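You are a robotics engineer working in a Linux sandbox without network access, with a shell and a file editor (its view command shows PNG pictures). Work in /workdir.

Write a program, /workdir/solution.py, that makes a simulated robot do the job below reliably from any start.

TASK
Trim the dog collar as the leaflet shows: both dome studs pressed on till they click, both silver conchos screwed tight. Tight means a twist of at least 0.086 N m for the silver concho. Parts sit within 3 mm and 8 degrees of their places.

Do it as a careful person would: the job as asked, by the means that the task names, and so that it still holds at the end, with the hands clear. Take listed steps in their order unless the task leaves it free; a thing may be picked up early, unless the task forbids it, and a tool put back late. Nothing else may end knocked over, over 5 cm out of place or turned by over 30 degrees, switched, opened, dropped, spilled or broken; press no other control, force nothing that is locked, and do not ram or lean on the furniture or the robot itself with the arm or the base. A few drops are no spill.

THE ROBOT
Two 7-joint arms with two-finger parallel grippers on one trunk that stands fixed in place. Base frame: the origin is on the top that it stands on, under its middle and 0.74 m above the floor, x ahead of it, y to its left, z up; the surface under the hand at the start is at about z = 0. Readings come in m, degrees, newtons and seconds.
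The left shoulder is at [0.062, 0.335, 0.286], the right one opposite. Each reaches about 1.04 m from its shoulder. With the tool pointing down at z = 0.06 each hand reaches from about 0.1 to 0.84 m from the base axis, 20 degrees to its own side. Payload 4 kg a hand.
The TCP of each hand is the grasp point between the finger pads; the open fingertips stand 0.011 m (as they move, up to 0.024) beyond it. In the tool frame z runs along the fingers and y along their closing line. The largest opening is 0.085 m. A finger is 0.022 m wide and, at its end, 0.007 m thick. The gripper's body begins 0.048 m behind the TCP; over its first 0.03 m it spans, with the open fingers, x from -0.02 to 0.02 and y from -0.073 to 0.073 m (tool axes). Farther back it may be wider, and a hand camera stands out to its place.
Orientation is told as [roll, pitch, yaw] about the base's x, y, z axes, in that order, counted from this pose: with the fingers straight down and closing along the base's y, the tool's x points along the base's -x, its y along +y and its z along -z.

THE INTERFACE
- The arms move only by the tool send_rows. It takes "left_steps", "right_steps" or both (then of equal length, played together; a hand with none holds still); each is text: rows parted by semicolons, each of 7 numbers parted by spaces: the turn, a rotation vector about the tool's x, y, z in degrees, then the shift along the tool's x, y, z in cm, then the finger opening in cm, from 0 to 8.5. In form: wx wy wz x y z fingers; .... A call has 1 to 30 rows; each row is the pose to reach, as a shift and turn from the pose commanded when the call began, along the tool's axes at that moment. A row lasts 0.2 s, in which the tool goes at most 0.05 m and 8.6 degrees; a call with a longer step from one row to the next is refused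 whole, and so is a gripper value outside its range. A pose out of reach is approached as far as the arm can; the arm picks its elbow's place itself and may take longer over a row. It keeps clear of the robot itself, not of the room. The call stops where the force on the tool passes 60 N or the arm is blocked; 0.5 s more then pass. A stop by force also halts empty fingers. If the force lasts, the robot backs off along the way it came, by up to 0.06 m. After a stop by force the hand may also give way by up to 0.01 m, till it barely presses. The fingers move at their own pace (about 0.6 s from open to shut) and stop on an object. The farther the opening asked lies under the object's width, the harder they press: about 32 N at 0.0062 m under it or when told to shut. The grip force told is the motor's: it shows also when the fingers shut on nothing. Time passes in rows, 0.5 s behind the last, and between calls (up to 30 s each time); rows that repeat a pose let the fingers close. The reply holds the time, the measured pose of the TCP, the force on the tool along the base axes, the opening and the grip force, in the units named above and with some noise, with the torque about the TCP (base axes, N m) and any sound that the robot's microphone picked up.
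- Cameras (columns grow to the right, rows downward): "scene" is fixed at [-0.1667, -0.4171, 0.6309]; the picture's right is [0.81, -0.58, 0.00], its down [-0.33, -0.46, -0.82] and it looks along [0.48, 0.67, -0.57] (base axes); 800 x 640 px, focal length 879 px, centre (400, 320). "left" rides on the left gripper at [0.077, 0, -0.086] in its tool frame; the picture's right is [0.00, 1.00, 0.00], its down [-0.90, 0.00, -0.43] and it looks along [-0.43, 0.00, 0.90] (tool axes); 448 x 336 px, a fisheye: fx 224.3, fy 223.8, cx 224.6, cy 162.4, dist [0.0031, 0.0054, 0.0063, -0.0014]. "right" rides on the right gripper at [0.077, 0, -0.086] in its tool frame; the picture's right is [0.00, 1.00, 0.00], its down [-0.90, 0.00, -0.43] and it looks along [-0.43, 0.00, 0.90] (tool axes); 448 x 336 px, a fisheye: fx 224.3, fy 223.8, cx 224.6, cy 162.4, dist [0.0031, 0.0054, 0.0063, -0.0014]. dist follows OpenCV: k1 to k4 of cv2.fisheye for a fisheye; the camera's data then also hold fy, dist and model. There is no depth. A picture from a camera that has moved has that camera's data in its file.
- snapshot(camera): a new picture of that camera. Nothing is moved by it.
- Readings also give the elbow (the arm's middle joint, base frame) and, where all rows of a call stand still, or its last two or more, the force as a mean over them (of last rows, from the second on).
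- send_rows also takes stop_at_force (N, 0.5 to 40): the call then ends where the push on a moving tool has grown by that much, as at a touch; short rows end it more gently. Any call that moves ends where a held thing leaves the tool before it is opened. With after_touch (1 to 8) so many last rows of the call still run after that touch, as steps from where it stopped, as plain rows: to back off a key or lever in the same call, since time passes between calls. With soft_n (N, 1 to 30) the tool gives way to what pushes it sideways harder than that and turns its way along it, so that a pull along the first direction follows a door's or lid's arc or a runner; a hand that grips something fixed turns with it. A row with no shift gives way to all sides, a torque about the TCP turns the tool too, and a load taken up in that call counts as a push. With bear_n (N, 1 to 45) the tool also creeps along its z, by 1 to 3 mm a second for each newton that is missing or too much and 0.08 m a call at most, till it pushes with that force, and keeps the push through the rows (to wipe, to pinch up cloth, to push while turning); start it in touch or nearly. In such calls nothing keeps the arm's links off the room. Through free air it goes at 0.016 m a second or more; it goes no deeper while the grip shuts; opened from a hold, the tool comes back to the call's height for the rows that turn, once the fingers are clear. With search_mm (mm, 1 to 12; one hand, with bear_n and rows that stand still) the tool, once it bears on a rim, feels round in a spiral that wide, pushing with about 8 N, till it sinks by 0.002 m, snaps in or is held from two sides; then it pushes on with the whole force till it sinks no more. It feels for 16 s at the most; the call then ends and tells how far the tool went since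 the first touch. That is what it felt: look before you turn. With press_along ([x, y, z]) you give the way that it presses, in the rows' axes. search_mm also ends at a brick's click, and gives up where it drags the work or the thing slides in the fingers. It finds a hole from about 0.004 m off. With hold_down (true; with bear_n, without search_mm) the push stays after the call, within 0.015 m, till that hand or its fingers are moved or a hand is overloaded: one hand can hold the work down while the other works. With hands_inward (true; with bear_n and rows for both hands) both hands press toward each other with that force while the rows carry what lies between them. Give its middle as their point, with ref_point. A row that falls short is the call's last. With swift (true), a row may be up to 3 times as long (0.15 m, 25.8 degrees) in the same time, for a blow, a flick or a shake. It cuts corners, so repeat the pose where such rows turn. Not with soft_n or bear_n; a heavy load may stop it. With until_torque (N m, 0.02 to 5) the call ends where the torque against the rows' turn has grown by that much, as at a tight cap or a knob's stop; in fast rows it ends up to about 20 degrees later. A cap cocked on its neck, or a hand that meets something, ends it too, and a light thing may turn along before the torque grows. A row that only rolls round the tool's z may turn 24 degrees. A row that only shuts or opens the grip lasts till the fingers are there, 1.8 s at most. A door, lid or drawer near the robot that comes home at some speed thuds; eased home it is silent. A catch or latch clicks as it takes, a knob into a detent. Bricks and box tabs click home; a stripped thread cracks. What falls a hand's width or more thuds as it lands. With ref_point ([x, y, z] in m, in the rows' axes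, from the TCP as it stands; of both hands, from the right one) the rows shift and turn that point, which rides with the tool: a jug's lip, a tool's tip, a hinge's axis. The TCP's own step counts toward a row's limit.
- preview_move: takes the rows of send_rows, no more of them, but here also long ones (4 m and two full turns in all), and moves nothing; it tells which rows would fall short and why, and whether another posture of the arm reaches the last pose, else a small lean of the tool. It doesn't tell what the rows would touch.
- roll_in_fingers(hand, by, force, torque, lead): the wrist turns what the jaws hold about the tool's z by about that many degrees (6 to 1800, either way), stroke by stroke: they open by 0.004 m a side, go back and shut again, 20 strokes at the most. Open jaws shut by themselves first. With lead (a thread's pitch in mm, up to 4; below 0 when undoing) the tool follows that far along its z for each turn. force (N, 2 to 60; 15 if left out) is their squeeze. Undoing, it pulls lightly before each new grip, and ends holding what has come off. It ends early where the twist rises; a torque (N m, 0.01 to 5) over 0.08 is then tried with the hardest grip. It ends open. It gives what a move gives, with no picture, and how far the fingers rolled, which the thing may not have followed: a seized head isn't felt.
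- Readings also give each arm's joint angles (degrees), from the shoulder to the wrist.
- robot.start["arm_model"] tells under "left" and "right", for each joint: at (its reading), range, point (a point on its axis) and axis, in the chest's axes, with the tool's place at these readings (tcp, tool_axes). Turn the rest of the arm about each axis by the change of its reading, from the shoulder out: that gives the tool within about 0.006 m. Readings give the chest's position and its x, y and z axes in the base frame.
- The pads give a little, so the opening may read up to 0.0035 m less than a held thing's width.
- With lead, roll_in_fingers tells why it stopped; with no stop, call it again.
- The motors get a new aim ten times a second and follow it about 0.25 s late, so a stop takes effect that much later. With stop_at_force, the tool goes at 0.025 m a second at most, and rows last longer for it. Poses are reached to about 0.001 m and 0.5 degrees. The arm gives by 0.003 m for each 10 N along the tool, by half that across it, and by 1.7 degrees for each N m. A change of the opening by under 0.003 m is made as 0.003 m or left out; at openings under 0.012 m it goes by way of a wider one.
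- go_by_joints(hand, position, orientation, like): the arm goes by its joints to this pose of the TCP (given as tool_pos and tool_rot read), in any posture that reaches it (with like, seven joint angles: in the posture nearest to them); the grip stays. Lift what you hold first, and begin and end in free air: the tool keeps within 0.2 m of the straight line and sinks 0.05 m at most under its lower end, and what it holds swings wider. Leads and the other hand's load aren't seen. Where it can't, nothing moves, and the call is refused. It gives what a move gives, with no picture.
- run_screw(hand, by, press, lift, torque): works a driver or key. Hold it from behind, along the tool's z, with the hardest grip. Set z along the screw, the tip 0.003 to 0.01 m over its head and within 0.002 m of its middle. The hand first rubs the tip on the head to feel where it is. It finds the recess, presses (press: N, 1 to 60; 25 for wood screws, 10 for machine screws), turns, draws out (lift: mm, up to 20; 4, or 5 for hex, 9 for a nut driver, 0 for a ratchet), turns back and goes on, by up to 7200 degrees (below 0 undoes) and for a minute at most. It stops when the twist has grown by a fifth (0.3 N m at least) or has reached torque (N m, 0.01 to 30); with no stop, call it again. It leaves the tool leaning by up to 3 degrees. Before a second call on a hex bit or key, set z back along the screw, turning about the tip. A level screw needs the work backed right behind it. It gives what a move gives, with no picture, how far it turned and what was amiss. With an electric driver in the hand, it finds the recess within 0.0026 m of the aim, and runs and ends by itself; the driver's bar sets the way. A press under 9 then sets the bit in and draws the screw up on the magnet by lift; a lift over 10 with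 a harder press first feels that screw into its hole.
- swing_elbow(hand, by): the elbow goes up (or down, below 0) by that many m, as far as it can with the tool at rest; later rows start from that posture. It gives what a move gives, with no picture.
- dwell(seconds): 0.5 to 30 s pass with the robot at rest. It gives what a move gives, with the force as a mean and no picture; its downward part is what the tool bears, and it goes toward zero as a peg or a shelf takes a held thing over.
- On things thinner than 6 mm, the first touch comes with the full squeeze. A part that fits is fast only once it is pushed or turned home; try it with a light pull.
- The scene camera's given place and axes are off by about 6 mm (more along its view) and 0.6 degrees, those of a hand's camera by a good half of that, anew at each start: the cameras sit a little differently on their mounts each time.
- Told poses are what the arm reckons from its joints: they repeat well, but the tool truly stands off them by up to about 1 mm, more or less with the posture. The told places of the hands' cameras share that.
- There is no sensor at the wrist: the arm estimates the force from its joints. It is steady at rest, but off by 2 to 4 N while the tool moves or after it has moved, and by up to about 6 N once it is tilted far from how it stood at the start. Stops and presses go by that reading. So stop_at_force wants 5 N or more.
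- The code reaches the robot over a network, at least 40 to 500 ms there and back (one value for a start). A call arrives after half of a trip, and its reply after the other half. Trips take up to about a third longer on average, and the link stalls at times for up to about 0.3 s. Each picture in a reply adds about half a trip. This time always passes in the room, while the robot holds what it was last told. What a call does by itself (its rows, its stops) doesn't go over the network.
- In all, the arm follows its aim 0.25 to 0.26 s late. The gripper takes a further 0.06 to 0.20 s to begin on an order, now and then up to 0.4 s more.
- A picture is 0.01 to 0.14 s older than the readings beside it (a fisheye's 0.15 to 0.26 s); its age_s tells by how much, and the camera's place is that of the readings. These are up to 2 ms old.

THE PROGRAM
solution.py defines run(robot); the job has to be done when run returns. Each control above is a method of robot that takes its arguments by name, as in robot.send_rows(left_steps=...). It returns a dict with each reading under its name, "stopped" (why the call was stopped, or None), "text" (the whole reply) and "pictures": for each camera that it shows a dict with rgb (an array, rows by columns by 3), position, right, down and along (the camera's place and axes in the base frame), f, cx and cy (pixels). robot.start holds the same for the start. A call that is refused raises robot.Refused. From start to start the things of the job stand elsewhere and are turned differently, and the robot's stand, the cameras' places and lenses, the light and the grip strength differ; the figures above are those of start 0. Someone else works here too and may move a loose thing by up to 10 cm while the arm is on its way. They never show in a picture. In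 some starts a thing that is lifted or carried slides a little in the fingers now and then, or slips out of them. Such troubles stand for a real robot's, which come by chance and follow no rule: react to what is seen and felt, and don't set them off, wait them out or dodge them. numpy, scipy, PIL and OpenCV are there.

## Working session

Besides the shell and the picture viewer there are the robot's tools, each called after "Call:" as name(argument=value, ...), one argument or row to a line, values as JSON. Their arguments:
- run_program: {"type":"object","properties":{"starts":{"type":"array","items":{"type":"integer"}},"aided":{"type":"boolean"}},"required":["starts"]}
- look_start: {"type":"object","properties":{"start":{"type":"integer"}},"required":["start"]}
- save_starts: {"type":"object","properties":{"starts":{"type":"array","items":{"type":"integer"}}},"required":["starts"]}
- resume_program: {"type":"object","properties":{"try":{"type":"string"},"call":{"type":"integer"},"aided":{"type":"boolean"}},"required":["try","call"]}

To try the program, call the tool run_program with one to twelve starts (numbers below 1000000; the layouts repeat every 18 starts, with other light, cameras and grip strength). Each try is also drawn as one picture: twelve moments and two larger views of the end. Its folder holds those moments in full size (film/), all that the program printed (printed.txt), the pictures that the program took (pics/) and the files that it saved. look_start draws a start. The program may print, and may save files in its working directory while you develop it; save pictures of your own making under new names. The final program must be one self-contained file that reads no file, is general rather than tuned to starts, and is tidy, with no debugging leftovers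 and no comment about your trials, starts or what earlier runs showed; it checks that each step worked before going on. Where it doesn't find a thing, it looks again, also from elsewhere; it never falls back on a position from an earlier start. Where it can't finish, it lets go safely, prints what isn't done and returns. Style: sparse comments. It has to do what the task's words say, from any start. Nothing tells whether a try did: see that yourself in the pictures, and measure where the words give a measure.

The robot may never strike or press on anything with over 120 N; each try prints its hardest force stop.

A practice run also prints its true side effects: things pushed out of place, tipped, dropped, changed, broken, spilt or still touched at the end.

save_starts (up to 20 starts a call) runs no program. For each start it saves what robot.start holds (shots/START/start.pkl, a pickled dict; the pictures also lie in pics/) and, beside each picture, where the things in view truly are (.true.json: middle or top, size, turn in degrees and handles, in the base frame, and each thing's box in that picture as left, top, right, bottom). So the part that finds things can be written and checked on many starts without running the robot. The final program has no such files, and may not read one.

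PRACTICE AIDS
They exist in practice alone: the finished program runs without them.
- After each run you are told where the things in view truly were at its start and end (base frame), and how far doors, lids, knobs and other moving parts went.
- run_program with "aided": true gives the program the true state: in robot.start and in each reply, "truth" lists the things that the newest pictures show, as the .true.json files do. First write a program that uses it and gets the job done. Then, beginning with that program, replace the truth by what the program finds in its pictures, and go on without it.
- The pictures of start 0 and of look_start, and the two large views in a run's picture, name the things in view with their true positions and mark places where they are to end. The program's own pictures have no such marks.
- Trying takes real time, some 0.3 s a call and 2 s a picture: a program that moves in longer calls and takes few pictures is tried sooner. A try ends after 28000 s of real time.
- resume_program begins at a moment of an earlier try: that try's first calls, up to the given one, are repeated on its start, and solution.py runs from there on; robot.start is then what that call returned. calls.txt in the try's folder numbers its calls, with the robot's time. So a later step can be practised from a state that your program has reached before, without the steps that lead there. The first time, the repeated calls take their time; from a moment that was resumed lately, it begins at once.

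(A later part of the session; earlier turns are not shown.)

```bash
cd /workdir && sed -n 940,1392p solution.py
```

```text
        """Measure an upright part from straight above; a plate's lettering tells which way round it lies."""
        kind = part.kind
        view = self.look_down_on(part.pose[:3], yaw, opening)
        pose = measure_part(view, kind, part.pose, (8 if part.on_peg else 2) * MM)
        if pose is not None and distance(pose, part.pose) < (4 if part.on_peg else 2) * MM:
            if kind is ROSETTE:
                pose[3] = lobes_yaw(view, pose[:3])
            elif kind is PLATE and self.letters is None:
                self.letters = lettering(view, pose)
            elif kind is PLATE and is_reversed(lettering(view, pose), self.letters):
                pose[3] += 180
            part.pose = self.seen_last[kind] = pose
        elif part.on_peg:
            raise Trouble(f"the {kind.name} is not on its peg")

    def check_unmoved(self, view, x):
        fit = fit_strap(view, self.collar)
        if fit.quality() < 0.5 or distance(placed([x * MM, 0, 0], fit.pose), self.on_collar(x)) > 3 * MM:
            raise Trouble("the collar has been moved")

    def look_at_place(self, kind, x):
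        """Measure the collar from over a place; True if such a part lies there."""
        view = self.look_down_on(self.on_collar(x), self.along_collar(), 0.06)
        pose = measure_part(view, kind, np.r_[self.on_collar(x, kind.seat), self.collar[3]], 0.006)
        if pose is not None and abs(wrap(pose[3] - self.collar[3])) > 4:
            pose = None
        outlines = self.collar_outlines([] if pose is None else [(kind, x)])
        fit = fit_collar(view, outlines, self.collar)
        near = [name for name in outlines if name == "strap" or abs(name[1] - x) < 55]
        overall, fit.pose[2] = fit.quality(), 0.0
        fit.refine((3, 0), [3 * MM, 3 * MM, 0.0, 1.0], near)
        beneath = [share for name, share in fit.support.items() if name[0] != "post"]
        if overall < 0.5 or len(fit.found) < 2 or min(beneath, default=0) < 0.5:
            raise Trouble("the collar is not as it was")
        self.collar = fit.pose
        return pose is not None and distance(pose, self.on_collar(x)) < 2.5 * MM


TIGHT, STALL = 0.086, 0.4
THREAD, PITCH = 2050.0, 0.8 * MM
BEAR_DOWN = 4.5 * MM
FIRM_GRIP, LIGHT_GRIP, LOOSE_GRIP = 0.0175, 0.0195, 0.033


@dataclass
class Grip:
    """Where the hand takes a part; righting is the change of lean that would then stand it up."""
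    place: np.ndarray
    yaw: float
    lean: float
    width: float
    righting: float
    grounded: bool


@dataclass
class Hold:
    """A part in the fingers: the middle of its foot and its corners in the tool's axes, its yaw from the tool's."""
    kind: Kind
    grip: Grip
    foot: np.ndarray
    corners: np.ndarray
    twist: float


class Job:
    def __init__(self, robot):
        self.arm, self.idle = Arm(robot, "right"), Arm(robot, "left")
        self.bench = Bench(self.arm, self.idle)
        self.hold, self.offered, self.turned = None, set(), {STEEL_POST: 0.0, -STEEL_POST: 0.0}
        self.missed_grips, self.dice = 0, np.random.default_rng(0)

    def choose(self, kind, x):
        """The loose part that lies on the same side as its place."""
        parts = [part for part in self.bench.loose if part.kind is kind]
        if not parts:
            self.bench.decoys.clear()
            raise Trouble(f"no {kind.name} is to be seen")
        side = np.sign(self.bench.on_collar(x)[1] - self.bench.collar[1])
        return max(parts, key=lambda part: side * part.pose[1])

    def ways_to_grip(self, part):
        """Cost, yaw, width and the greatest offset from the middle of each way."""
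        bench, kind = self.bench, part.kind
        if kind is PLATE:
            best = part.pose[3] + bench.along_collar() - bench.collar[3]
            by_sides = [(0.0, best, 22.0, 24), (0.5, best + 180, 22.0, 24)]
            return by_sides + [(4.0, best + turn, 72.0, 12) for turn in (90, -90)]
        best = part.way + 180 if kind.domed and part.tilt % 180 > 10 else bench.board[3]
        yaws = part.pose[3] + np.arange(0, 360, 30) if kind is ROSETTE else best + np.arange(0, 360, 15)
        return [(abs(wrap(yaw - best)) / 90, yaw, kind.width, 7) for yaw in yaws]

    def plan_grip(self, part):
        """The grip at which both fingers get well down beside a part; after a miss, some other good one."""
        bench, kind, axis = self.bench, part.kind, part.turn()[:, 2]
        grid = floor_grid(part.pose, (0.06, 0.06), 0.0, 0.5 * MM)
        relief, wall = bench.relief(grid, part), part.locate(kind.wall / 2 * MM * UP)
        grid, relief, plans = grid[relief > 0], relief[relief > 0], []
        shares = np.array([0] if part.on_peg else [0, 0.25, -0.25, 0.5, -0.5, 1, -1])
        for cost, yaw, width, offset in self.ways_to_grip(part):
            slant, fall = abs(axis @ heading(yaw + 90)), axis @ heading(yaw)
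            righting = np.degrees(np.arctan2(1e-6 - fall, axis[2])) * kind.domed
            wanted_lean = -np.clip(righting - 75, 0, 30)
            for shift in shares * offset if slant < 0.3 or not kind.domed else ():
                low_side = wall[2] - (slant * width / 2 + fall * shift * (not kind.domed)) * MM
                wanted = low_side - 5 * MM if part.tilt else part.pose[2] + kind.tips * MM
                middle = wall + (shift - 0.15 * wanted_lean) * MM * heading(yaw)
                along, across = (abs((grid - middle) @ heading(yaw + a)) / MM for a in (0, 90))
                floor = relief[(along < 12) & (across > width / 2) & (across < width / 2 + 14.5)].max(initial=0.0)
                tips = max(wanted, floor)
                place = lambda yaw, lean: (at(middle, max(tips, floor + 0.011 * abs(np.sin(np.radians(lean)))))
                                           - finger_reach(width * MM) * tool_axes(yaw, lean)[:, 2])
                lean = bench.least_lean(place, yaw, wanted_lean)
                overlap = (low_side - tips) / MM + kind.wall / 2
                if lean is not None and overlap > 1:
                    grip = Grip(place(yaw, lean), wrap(yaw), lean, width, righting, floor > low_side - 2.5 * MM)
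                    flaws = (tips - wanted) / MM + 8 * slant + 0.15 * abs(shift) + 0.1 * abs(lean - wanted_lean)
                    risks = 3 * max(3 - overlap, 0) + 5 * (righting < -45)
                    plans.append((cost + flaws + risks + self.dice.normal(0, 0.6 * self.missed_grips), grip))
        return min(plans, key=lambda plan: plan[0])[1] if plans else None

    def drag_clear(self, part):
        """Press lightly on a part with the shut fingers and slide it away from what hems it in."""
        arm, bench, corners = self.arm, self.bench, part.corners()
        top, grid = at(part.pose, corners[:, 2].max()), floor_grid(part.pose, (0.1, 0.1), 0.0, MM)
        relief = bench.relief(grid, part)
        yaw = part.pose[3] % 180 - 180 if part.kind is PLATE else bench.along_collar()

        def cost(shift):
            in_the_way = [relief[heights(grid, [corners + f * shift]) > 0].max() for f in (0.3, 0.6, 1)]
            return np.mean(in_the_way) + relief[distance(grid, top + shift) < 0.05].mean()

        shifts = [length * heading(a) for length in (0.015, 0.025, 0.035) for a in range(0, 360, 15)]
        shifts = [s for s in shifts if min(bench.room(top + f * s + finger_reach(0.0) * UP, yaw) for f in (0, 1)) > 0]
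        if not shifts or part.pose[2] > 0.015 or relief[distance(grid, top) < 0.012].max() > top[2]:
            return
        bench.travel(at(top, LOOK_HEIGHT), yaw, 0.0, 0.0)
        arm.feel(top[2], 0.008, MM)
        for shift in (np.zeros(3), min(shifts, key=cost)):
            arm.bear(7, shift)
        bench.seen_last[part.kind] = np.r_[at(arm.pos, 0.0), part.pose[3]]
        arm.rise(LOOK_HEIGHT)
        raise Trouble(f"the {part.kind.name} had to be slid clear")

    def pick(self, part):
        arm, bench, kind = self.arm, self.bench, part.kind
        grip = self.plan_grip(part)
        if grip and not part.tilt:
            bench.examine(part, grip.yaw, (kind.width + 13) * MM)
            grip = self.plan_grip(part)
        self.missed_grips += 1
        if grip is None or self.missed_grips % 3 == 0:
            self.drag_clear(part)
        if grip is None:
            raise Trouble(f"the {kind.name} cannot be gripped where it lies")
        bench.travel(at(grip.place, LOOK_HEIGHT), grip.yaw, grip.lean, (grip.width + 13) * MM)
        arm.go(at(grip.place, 0.066))
        solids = {"part": (part.corners() - part.pose[:3], kind.tint)}
        check = Fit(arm.look(), solids, np.r_[part.pose[:3], 0.0]).refine((6, 2, 0), [10 * MM, 10 * MM, 0.0, 0.0])
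        if check.quality() < 0.45 or distance(check.pose, part.pose) > 5 * MM:
            raise Trouble(f"the {kind.name} has been moved")
        arm.settle(grip.place + 4 * MM * UP, grip.yaw, grip.lean, 0.4 * MM)
        arm.fingers(min((grip.width + 7) * MM, arm.opening) if grip.width > 60 else arm.opening)
        arm.lower(arm.pos[2] - grip.place[2] + 2.5 * MM * grip.grounded)
        arm.fingers((grip.width + 5) * MM)
        held = (np.vstack([part.pose[:3], part.corners()]) - arm.pos) @ arm.axes
        arm.fingers(0.0)
        if abs(arm.width - grip.width * MM) > 2 * MM:
            raise Trouble(f"the {kind.name} is not in the fingers")
        self.hold = Hold(kind, grip, held[0] * [1, 0, 1], held[1:], part.pose[3] - grip.yaw)
        self.missed_grips = 0
        bench.loose.remove(part)
        arm.lower(-0.005 - 2.5 * MM * grip.grounded)

    def foot(self):
        return self.arm.pos + self.arm.axes @ self.hold.foot

    def lowest(self):
        return min(self.arm.tips(), self.arm.pos[2] + (self.hold.corners @ self.arm.axes[2]).min())

    def carry(self, point, yaw):
        """Bring the held part over a point, just clear of what stands on the way."""
        arm, hold = self.arm, self.hold
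        goal = point - tool_axes(yaw, hold.grip.lean) @ hold.foot
        grid = floor_grid((arm.pos + goal) / 2, abs(arm.pos - goal)[:2] / 2 + 0.06, 0.0, 2 * MM)
        highest = max(self.bench.relief(grid)[distance(grid, self.foot(), point) < 0.055].max(), 0.02)
        height = arm.pos[2] + highest + 4 * MM - self.lowest()
        self.bench.travel(at(goal, max(height, arm.pos[2])), yaw, hold.grip.lean)

    def let_go(self, margin=6.0):
        width, self.hold = self.hold.grip.width, None
        self.arm.fingers((width + margin) * MM)
        self.arm.lower(-0.012)
        self.arm.rise(LOOK_HEIGHT)

    def set_down(self):
        """Lay the held part on the bare bench, as nearly upright as the hand can lean."""
        arm, bench, hold = self.arm, self.bench, self.hold
        arm.rise(arm.pos[2] + 0.025 - self.lowest())
        view = arm.look()
        view.hide(arm.pos + hold.corners @ arm.axes.T)
        upright = np.clip(hold.grip.lean + hold.grip.righting * (hold.grip.righting > 10), -10, 55)
        yaws = (-65.0, -90.0, -45.0) if hold.kind.domed else (arm.yaw, wrap(-90.0 - hold.twist))
        for lean, yaw in product((upright, 0.8 * upright, 0.0), yaws):
            spot = bench.free_spot(bench.views, self.foot(), yaw + hold.twist * (hold.kind is PLATE), lean, view)
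            if spot is not None:
                self.carry(spot, yaw)
                arm.go(at(spot - tool_axes(yaw, lean) @ hold.foot, arm.pos[2]), yaw, lean)
                break
        floor = bench.relief(floor_grid(self.foot(), (0.025, 0.025), 0.0, MM)).max()
        arm.lower(self.lowest() - floor - 3 * MM, step=4 * MM)
        arm.lower(self.lowest() - floor - MM)
        bench.seen_last[hold.kind] = np.r_[self.foot(), arm.yaw + hold.twist]
        self.let_go(8.0)
        return bench.add(hold.kind, bench.seen_last[hold.kind])

    def take(self, kind, x):
        """Get a part upright into the fingers; False if it turns out to sit on its screw already."""
        part = self.choose(kind, x)
        for _ in range(5):
            if not part.on_peg:
                self.bench.study(part)
            if kind is CONCHO and part.tilt < 30 and distance(part.pose, self.bench.on_collar(x)) < 2.5 * MM:
                return False
            self.offered.add((kind, x))
            self.pick(part)
            if not part.tilt and self.hold.grip.width == kind.width and distance(part.pose, self.arm.pos) < 0.018:
                return True
            part = self.set_down()
            self.bench.look_at_place(kind, x)
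        raise Trouble(f"the {kind.name} does not stay upright")

    def bring_over(self, x):
        """Carry the part over its post and see that neither has shifted; gives the hand's yaw."""
        arm, bench, hold = self.arm, self.bench, self.hold
        yaw = bench.along_collar()
        if hold.kind is PLATE and bench.room(bench.on_collar(x, 35), bench.collar[3] - hold.twist, hold.grip.lean) > 0:
            yaw = wrap(bench.collar[3] - hold.twist)
        self.carry(bench.on_collar(x), yaw)
        view, pose = arm.look(), np.r_[self.foot(), arm.yaw]
        held = fit_part(view, hold.kind, pose)
        slid = (arm.axes.T @ (held.pose - pose)[:3])[0]
        view.hide(placed(hold.kind.solid, held.pose))
        bench.check_unmoved(view, x)
        if abs(slid) > 3 * MM:
            raise Trouble(f"the {hold.kind.name} has slid in the fingers")
        hold.foot[0] += 0.4 * slid
        return yaw

    def find_post(self, x, yaw):
        """Lower the part onto its post, trying round about while it meets the post's top."""
        arm, hold, kind = self.arm, self.hold, self.hold.kind
        goal = self.bench.on_collar(x, kind.post_top + 2.5) - tool_axes(yaw, hold.grip.lean) @ hold.foot
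        rings = [(0.0, 0)] + [(1.2, a) for a in (0, 180, 90, 270)] + [(2.1, a) for a in (0, 180, 55, 235, 125, 305)]
        for radius, angle in rings:
            arm.settle(goal + radius * MM * heading(yaw + angle), yaw, hold.grip.lean)
            arm.lower(self.foot()[2] - (kind.post_top - 3.3) * MM, step=MM)
            depth = kind.post_top - self.foot()[2] / MM
            if depth > 1.8 or kind is CONCHO:
                return
            arm.lower(-0.007)
            if depth < -1.5:
                break
        raise Trouble(f"the {kind.name} does not go onto its post")

    def put_on(self, x):
        arm, kind = self.arm, self.hold.kind
        yaw = self.bring_over(x)
        self.turned[x] = 0.0
        self.find_post(x, yaw)
        if kind in (PLATE, ROSETTE):
            floor = STRAP_TOP * MM * (kind is PLATE)
            arm.lower(max(0.0, min(arm.tips() - floor, self.foot()[2] - kind.seat * MM) - MM))
        self.bench.seen_last[kind] = np.r_[self.foot(), arm.yaw + self.hold.twist]
        self.let_go()

    def square_rosette(self, x):
        """Turn a rosette on its post till its lobes stand square to the collar."""
        arm, bench = self.arm, self.bench
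        for _ in range(3):
            view = bench.look_down_on(bench.on_collar(x), bench.along_collar(), 0.06)
            skew = (lobes_yaw(view, bench.on_collar(x, ROSETTE.seat)) - bench.collar[3] + 15) % 30 - 15
            if abs(skew) < 4:
                return
            yaw = bench.along_collar() + skew - 15 * np.sign(skew)
            place = bench.on_collar(x, STRAP_TOP + 0.8) + finger_reach(ROSETTE.width * MM) * UP
            bench.travel(at(place, LOOK_HEIGHT), yaw, 0.0, 0.043)
            arm.settle(place + 0.008 * UP, yaw, 0.0, 0.5 * MM)
            arm.lower(arm.pos[2] - place[2])
            arm.fingers(0.032)
            arm.go(arm.aim, yaw - skew)
            arm.fingers(0.043)
        raise Trouble("the rosette stands askew")

    def press_until_click(self):
        arm = self.arm
        arm.heard.clear()
        for force in (20, 32, 45):
            arm.bear(force)
            if any("snap" in line or "click" in line for line in arm.heard):
                return True
        return False

    def feel_top(self, kind, x):
        """How far a part stands proud of its seat, as the fingertips feel it."""
        bench = self.bench
        bench.travel(at(bench.on_collar(x), LOOK_HEIGHT), bench.along_collar(), 0.0, 0.013 * (kind is ROSETTE))
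        return self.arm.feel((kind.seat + kind.height) * MM, 0.011, 0.003)

    def press_home(self, kind, x):
        """Press on a part with the fingertips and feel that it lies on its seat."""
        arm = self.arm
        proud, clicked = self.feel_top(kind, x), False
        if kind is STUD and -2 * MM < proud < 3.5 * MM:
            clicked = self.press_until_click()
            arm.rise(arm.pos[2] + 0.01)
            proud = arm.feel((kind.seat + kind.height) * MM, 0.008, 0.003)
        arm.rise(LOOK_HEIGHT)
        if not -2 * MM < proud < (0.4 if kind is STUD and not clicked else 1.5) * MM:
            self.offered.discard((kind, x))
            raise Trouble(f"the {kind.name} does not lie on its seat")

    def stroke(self, place, yaw, turn, squeeze):
        """Turn the concho, bearing down so that the collar stays put; gives the twist that it withstood."""
        arm, down = self.arm, place - BEAR_DOWN * UP
        arc = lambda a, b: [tool_axes(c) for c in np.linspace(a, b, int(abs(a - b) / 22) + 2)]
        back = arc(yaw + wrap(arm.yaw - yaw), yaw)
        arm.play([(place + MM * UP, axes, LOOSE_GRIP) for axes in back[:1] + back] + [(place, back[-1], LOOSE_GRIP)]
                 + [(pos, back[-1], squeeze) for pos in (place, place, down, down)])
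        if arm.stopped or abs(arm.width - CONCHO.width * MM) > 2.5 * MM:
            raise Trouble("the concho is not in the fingers")
        arm.play([(down, axes, squeeze) for axes in arc(yaw, yaw - turn)[1:]], until_torque=STALL)
        stalled, loaded = "torque" in (arm.stopped or ""), arm.torque[2]
        # The torque reading shifts with every move, so the twist is read as the fingers let go.
        arm.fingers(LOOSE_GRIP)
        return STALL / 2 if stalled else loaded - arm.torque[2]

    def screw_tight(self, x):
        """Run the concho down its thread, then turn on till it withstands well over the twist asked."""
        arm, bench = self.arm, self.bench
        place = bench.on_collar(x, CONCHO.seat + 1.4) + finger_reach(CONCHO.width * MM) * UP
        middle = arm.azimuth(place) - 180
        yaws = [a for a in np.arange(middle + 60, middle - 100, -5) if bench.room(place, a) > 0]
        if len(yaws) < 12:
            raise Trouble("the concho is out of reach")
        yaw, span = yaws[0], min(yaws[0] - yaws[-1], 120)
        bench.travel(at(place, LOOK_HEIGHT), yaw, 0.0, 0.036)
        arm.settle(place + 0.012 * UP, yaw, 0.0, 0.5 * MM)
        arm.lower(arm.pos[2] - place[2], step=3 * MM)
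        while self.turned[x] < THREAD - 10:
            self.stroke(place, yaw, min(span, THREAD - self.turned[x]), LIGHT_GRIP)
            self.turned[x] += max(wrap(yaw - arm.yaw), 5)
        twists, tight = [], False
        while not tight and len(twists) < 14:
            turn = 24 if max(twists, default=1.0) > TIGHT else 54
            start = yaw - (span - turn) / 2 * (len(twists) % 3)
            twists.append(self.stroke(place, start, turn, FIRM_GRIP if len(twists) < 8 else 0.0))
            tight = len(twists) >= 4 and np.mean(sorted(twists)[-2:]) > 1.6 * TIGHT
        proud = self.feel_top(CONCHO, x)
        arm.rise(LOOK_HEIGHT)
        if not tight or abs(proud) > 1.5 * MM:
            self.turned[x] = max(THREAD - 360 * (proud + 0.5 * MM) / PITCH, 0.0)
            raise Trouble("the concho is not tight")

    def bring_within_reach(self):
        """Slide the collar over the bench if the hand could not work on it where it lies."""
        arm, bench = self.arm, self.bench
        if bench.elbow_room(bench.collar) > 0:
            return
        shift, yaw = bench.better_place(), bench.along_collar()
        if shift is None:
            raise Trouble("there is no room to work on the collar")
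        for x in (0, -100, 105, 135, -157, 165, 190):
            place = bench.on_collar(x, 0.8) + finger_reach(0.032) * UP
            grid = floor_grid(place, (0.04, 0.04), 0.0, MM)
            beside = bench.relief(grid, bench.collar)[distance(grid, place) < 0.036].max()
            if beside == 0 and min(bench.room(place + f * shift, yaw) for f in (0, 0.3, 0.6, 1)) > 0.005:
                break
        else:
            raise Trouble("the collar is out of reach")
        bench.travel(at(place, LOOK_HEIGHT), yaw, 0.0, 0.043)
        bench.check_unmoved(arm.look(), x)
        arm.go(place + 0.012 * UP)
        arm.lower(arm.pos[2] - place[2], step=3 * MM)
        arm.fingers(0.0)
        if abs(arm.width - 0.032) > 3 * MM:
            raise Trouble("the collar is not in the fingers")
        arm.go(at(arm.pos + shift, place[2] + 0.5 * MM), step=0.012)
        arm.fingers(0.043)
        bench.collar = bench.collar + np.r_[at(arm.pos - place, 0.0), 0.0]
        arm.rise(LOOK_HEIGHT)

    def fit(self, kind, x):
        bench = self.bench
        if not (bench.look_at_place(kind, x) and (kind, x) in self.offered) and self.take(kind, x):
            self.put_on(x)
            if not bench.look_at_place(kind, x) and kind is not STUD:
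                raise Trouble(f"the {kind.name} is not on its place")
        if kind is ROSETTE:
            self.square_rosette(x)
        if kind is CONCHO:
            self.screw_tight(x)
        else:
            self.press_home(kind, x)
        bench.fitted.append((kind, x))
        bench.loose = [part for part in bench.loose if part.on_peg or distance(part.pose, bench.on_collar(x)) > 0.02]

    def free_the_hand(self):
        """Put down what is still held, but leave a concho on its screw, and lift the hand."""
        arm, hold = self.arm, self.hold
        if hold:
            self.bench.seen_last[hold.kind] = np.r_[self.foot(), arm.yaw + hold.twist]
            on_screw = hold.kind is CONCHO and min(
                np.linalg.norm(self.foot() - self.bench.on_collar(x, 12.0)) for x in self.turned) < 3 * MM
            if arm.width > (hold.grip.width - 4) * MM and not on_screw:
                self.set_down()
                return
        self.hold = None
        for opening in (arm.opening, min(arm.width + 8 * MM, 0.085)):
            arm.play([(arm.pos + 0.7 * MM * UP, arm.aim_axes, opening)] * 2)
        arm.rise(LOOK_HEIGHT)

    def undone(self):
        return [item for item in ORDER if item not in self.bench.fitted]

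    def work(self):
        setbacks, lost = 0, True
        while self.undone() and setbacks < 12:
            try:
                if self.idle.pos[2] < 0.65:
                    self.idle.park()
                if lost:
                    self.free_the_hand()
                    self.bench.look_round()
                    self.bring_within_reach()
                self.fit(*self.undone()[0])
                setbacks, lost = 0, False
            except (Trouble, self.arm.robot.Refused) as trouble:
                print("Looking again:", trouble)
                setbacks, lost = setbacks + 1, True
                self.bench.in_doubt = self.undone()[0][0] if self.bench.views else None
        self.free_the_hand()
        self.arm.rise(0.2)


def run(robot):
    job = Job(robot)
    try:
        job.work()
    except (Trouble, robot.Refused) as trouble:
        print("Stopped:", trouble)
    left = [kind.name for kind, _ in job.undone()]
    print("Not done: " + ", ".join(left) if left else "The collar is trimmed.")
```

```bash
cd /workdir && cat src/dbg.py; cat build.sh; ls dev; ls runs/051_start341/pics | head -60; head -c 3000 runs/051_start341/calls.txt
```

```text
# ---- development logging ----
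import pickle as _pk, time as _time
LOG=[]; CALLS=[]; TRUTH={}
class Spy:
    def __init__(s,r): s.r=r; s.start=r.start; s.Refused=r.Refused; s.n=0; s.tag=''; s.truth=r.start.get('truth'); s.t=0
    def __getattr__(s,name):
        f=getattr(s.r,name)
        def g(**kw):
            rep=f(**kw); s.n+=1
            if 'truth' in rep: s.truth=rep['truth']
            if rep.get('time_s'): s.t=rep['time_s']
            CALLS.append((s.n,name,s.tag,kw,{k:v for k,v in rep.items() if k!='pictures'}))
            return rep
        return g
_look=Arm.look
def _l(self):
    pic=self.robot.snapshot(camera=self.side)["pictures"][self.side]
    LOG.append(dict(tag=self.robot.tag,n=self.robot.n,pic=pic,pos=self.pos,axes=self.axes,width=self.width,mount=self.mount.copy(),offset=self.offset.copy(),truth=self.robot.truth,side=self.side))
    return View(pic,self)
Arm.look=_l
def dump():
    _pk.dump(LOG,open('views.pkl','wb')); _pk.dump(CALLS,open('calls.pkl','wb'))
ROBOT=[]
def _f(v):
    if isinstance(v,np.ndarray):
        w=v*1e3
        if len(v)==4: w[3]=v[3]
        return '['+' '.join(f'{x:.2f}'.rstrip('0').rstrip('.') if abs(x)<10 else f'{x:.1f}' for x in w)+']'
    if isinstance(v,(float,np.floating)): return f'{v:.4f}' if abs(v)<.1 else f'{v:.2f}'
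    return str(v)
_NOTES=open('notes.txt','w')
def note(*a):
    r=ROBOT[0]; print(f'#{r.n} v{len(LOG)-1} t{r.t:.0f}',*[_f(v) for v in a],file=_NOTES,flush=True)
def tr(name,p,arm=None):
    T=[t for t in ROBOT[0].truth or [] if t['name'].endswith(name)]
    if not T: return ''
    t=min(T,key=lambda t:np.linalg.norm(np.array(t['centre'][:2])-p[:2]))
    d=np.array([*t['centre'][:2],t['foot_top_z'][0]])-p[:3]*[1,1,arm is not None]
    if arm: d=arm.axes.T@d
    return f"TRUE{_f(d)} y{t['yaw']:.0f} tilt{t['tilt']}"
#!/bin/bash
cd /workdir
if [ "$1" = final ]; then cat src/a_motion.py src/b_vision.py src/c_bench.py src/d_job.py | grep -v '#D$' > solution.py
else cat src/a_motion.py src/b_vision.py src/c_bench.py src/d_job.py src/dbg.py > solution.py; fi
python3 -c "import ast;ast.parse(open('solution.py').read())" && (python3 -m pyflakes solution.py 2>/dev/null; true)
a.png
axis.py
b.png
cal13.npz
calls.py
cam0.py
dropset.py
kin.py
lib0.py
m_left0.png
m_left1.png
m_right0.png
m_right1.png
m_scene0.png
m_scene1.png
model.py
mont.py
off.py
over.py
ref.pkl
room.py
slips.py
sol.py
src_v1
strokes.py
sum.py
t1.py
t10.py
t11.py
t12.py
t13.py
t2.py
t3.py
t4.py
t5.py
t6.py
t7.py
t8.py
t9.py
t_axis.py
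t_con.py
t_list.py
t_list2.py
t_lobe.py
t_ov.py
t_plan.py
t_ros.py
t_seek.py
t_spot.py
t_text.py
vm.py
yaws.py
000_left.json
000_left.png
000_right.json
000_right.png
000_scene.json
000_scene.png
007_right.json
007_right.png
010_right.json
010_right.png
018_right.json
018_right.png
021_right.json
021_right.png
023_right.json
023_right.png
026_right.json
026_right.png
028_right.json
028_right.png
031_right.json
031_right.png
034_right.json
034_right.png
036_right.json
036_right.png
043_right.json
043_right.png
045_right.json
045_right.png
048_right.json
048_right.png
050_right.json
050_right.png
053_right.json
053_right.png
055_right.json
055_right.png
058_right.json
058_right.png
060_right.json
060_right.png
063_right.json
063_right.png
065_right.json
065_right.png
072_right.json
072_right.png
074_right.json
074_right.png
077_right.json
077_right.png
079_right.json
079_right.png
082_right.json
082_right.png
084_right.json
084_right.png
087_right.json
087_right.png
1 2.5 s send_rows
2 9.1 s go_by_joints
3 10.3 s send_rows
4 11.5 s send_rows
5 13.5 s send_rows
6 13.8 s snapshot
7 16.4 s send_rows
8 16.7 s snapshot
9 21.1 s send_rows
10 22.7 s send_rows
11 25.3 s send_rows
12 28.9 s send_rows
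13 31.1 s send_rows
14 31.4 s snapshot
15 35.0 s send_rows
16 35.3 s snapshot
17 38.2 s send_rows
18 38.6 s snapshot
19 42.7 s send_rows
20 43.0 s snapshot
21 46.0 s send_rows
22 46.3 s snapshot
23 49.2 s send_rows
24 49.5 s snapshot
25 54.9 s send_rows
26 55.1 s snapshot
27 57.7 s send_rows
28 58.0 s snapshot
29 61.1 s send_rows
30 62.5 s send_rows
31 65.5 s send_rows
32 67.1 s send_rows
33 67.4 s snapshot
34 70.0 s send_rows
35 70.2 s snapshot
36 73.4 s send_rows
37 73.7 s snapshot
38 77.2 s send_rows
39 77.5 s snapshot
40 80.5 s send_rows
41 80.8 s snapshot
42 84.8 s send_rows
43 85.1 s snapshot
44 88.1 s send_rows
45 88.4 s snapshot
46 91.4 s send_rows
47 91.7 s snapshot
48 97.0 s send_rows
49 97.3 s snapshot
50 99.9 s send_rows
51 100.2 s snapshot
52 103.1 s send_rows
53 104.5 s send_rows
54 107.5 s send_rows
55 109.2 s send_rows
56 109.4 s snapshot
57 112.0 s send_rows
58 112.3 s snapshot
59 115.5 s send_rows
60 115.8 s snapshot
61 119.4 s send_rows
62 119.7 s snapshot
63 122.6 s send_rows
64 122.9 s snapshot
65 127.1 s send_rows
66 127.4 s snapshot
67 130.3 s send_rows
68 130.6 s snapshot
69 133.6 s send_rows
70 133.9 s snapshot
71 139.2 s send_rows
72 139.5 s snapshot
73 142.1 s send_rows
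74 142.4 s snapshot
75 145.3 s send_rows
76 146.5 s send_rows
77 149.3 s send_rows
78 150.9 s send_rows
79 151.2 s snapshot
80 153.8 s send_rows
81 154.1 s snapshot
82 157.2 s send_rows
83 157.5 s snapshot
84 161.1 s send_rows
85 161.4 s snapshot
86 164.3 s send_rows
87 164.6 s snapshot
88 168.6 s send_rows
89 168.9 s snapshot
90 171.8 s send_rows
91 172.1 s snapshot
92 175.1 s send_rows
93 175.3 s snapshot
94 180.7 s send_rows
95 181.0 s snapshot
96 183.5 s send_rows
97 183.8 s snapshot
98 189.6 s send_rows
99 189.9 s snapshot
100 192.4 s send_rows
101 192.7 s snapshot
102 194.1 s send_rows
103 195.3 s send_rows
104 198.3 s send_rows
105 201.3 s send_rows
106 201.6 s snapshot
107 204.2 s send_rows
108 204.5 s snapshot
109 207.6 s send_rows
110 207.9 s snapshot
111 211.5 s send_rows
112 211.8 s snapshot
113 214.8 s send_rows
114 215.1 s snapshot
115 219.0 s send_rows
116 219.3 s snapshot
117 222.3 s send_rows
118 222.6 s snapshot
119 225.6 s send_rows
120 225.9 s snapshot
121 231.3 s send_rows
122 231.6 s snapshot
123 234.1 s send_rows
124 234.4 s snapshot
125 240.0 s send_rows
126 240.3 s snapshot
127 242.7 s send_rows
128 243.0 s snapshot
129 246.3 s send_rows
130 246.5 s snapshot
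131 250.5 s send_rows
132 250.8 s snapshot
133 253.9 s send_rows
134 254.2 s snapshot
135 259.3 s send_rows
136 263.3 s send_rows
137 263.6 s snapshot
138 265.5 s send_rows
139 266.7 s send_rows
140 267.0 s snapshot
141 268.4 s send_rows
142 270.3 s send_rows
143 272.3 s send_rows
144 273.5 s send_rows
145 275.1 s send_rows
146 276.5 s send_rows
147 
```

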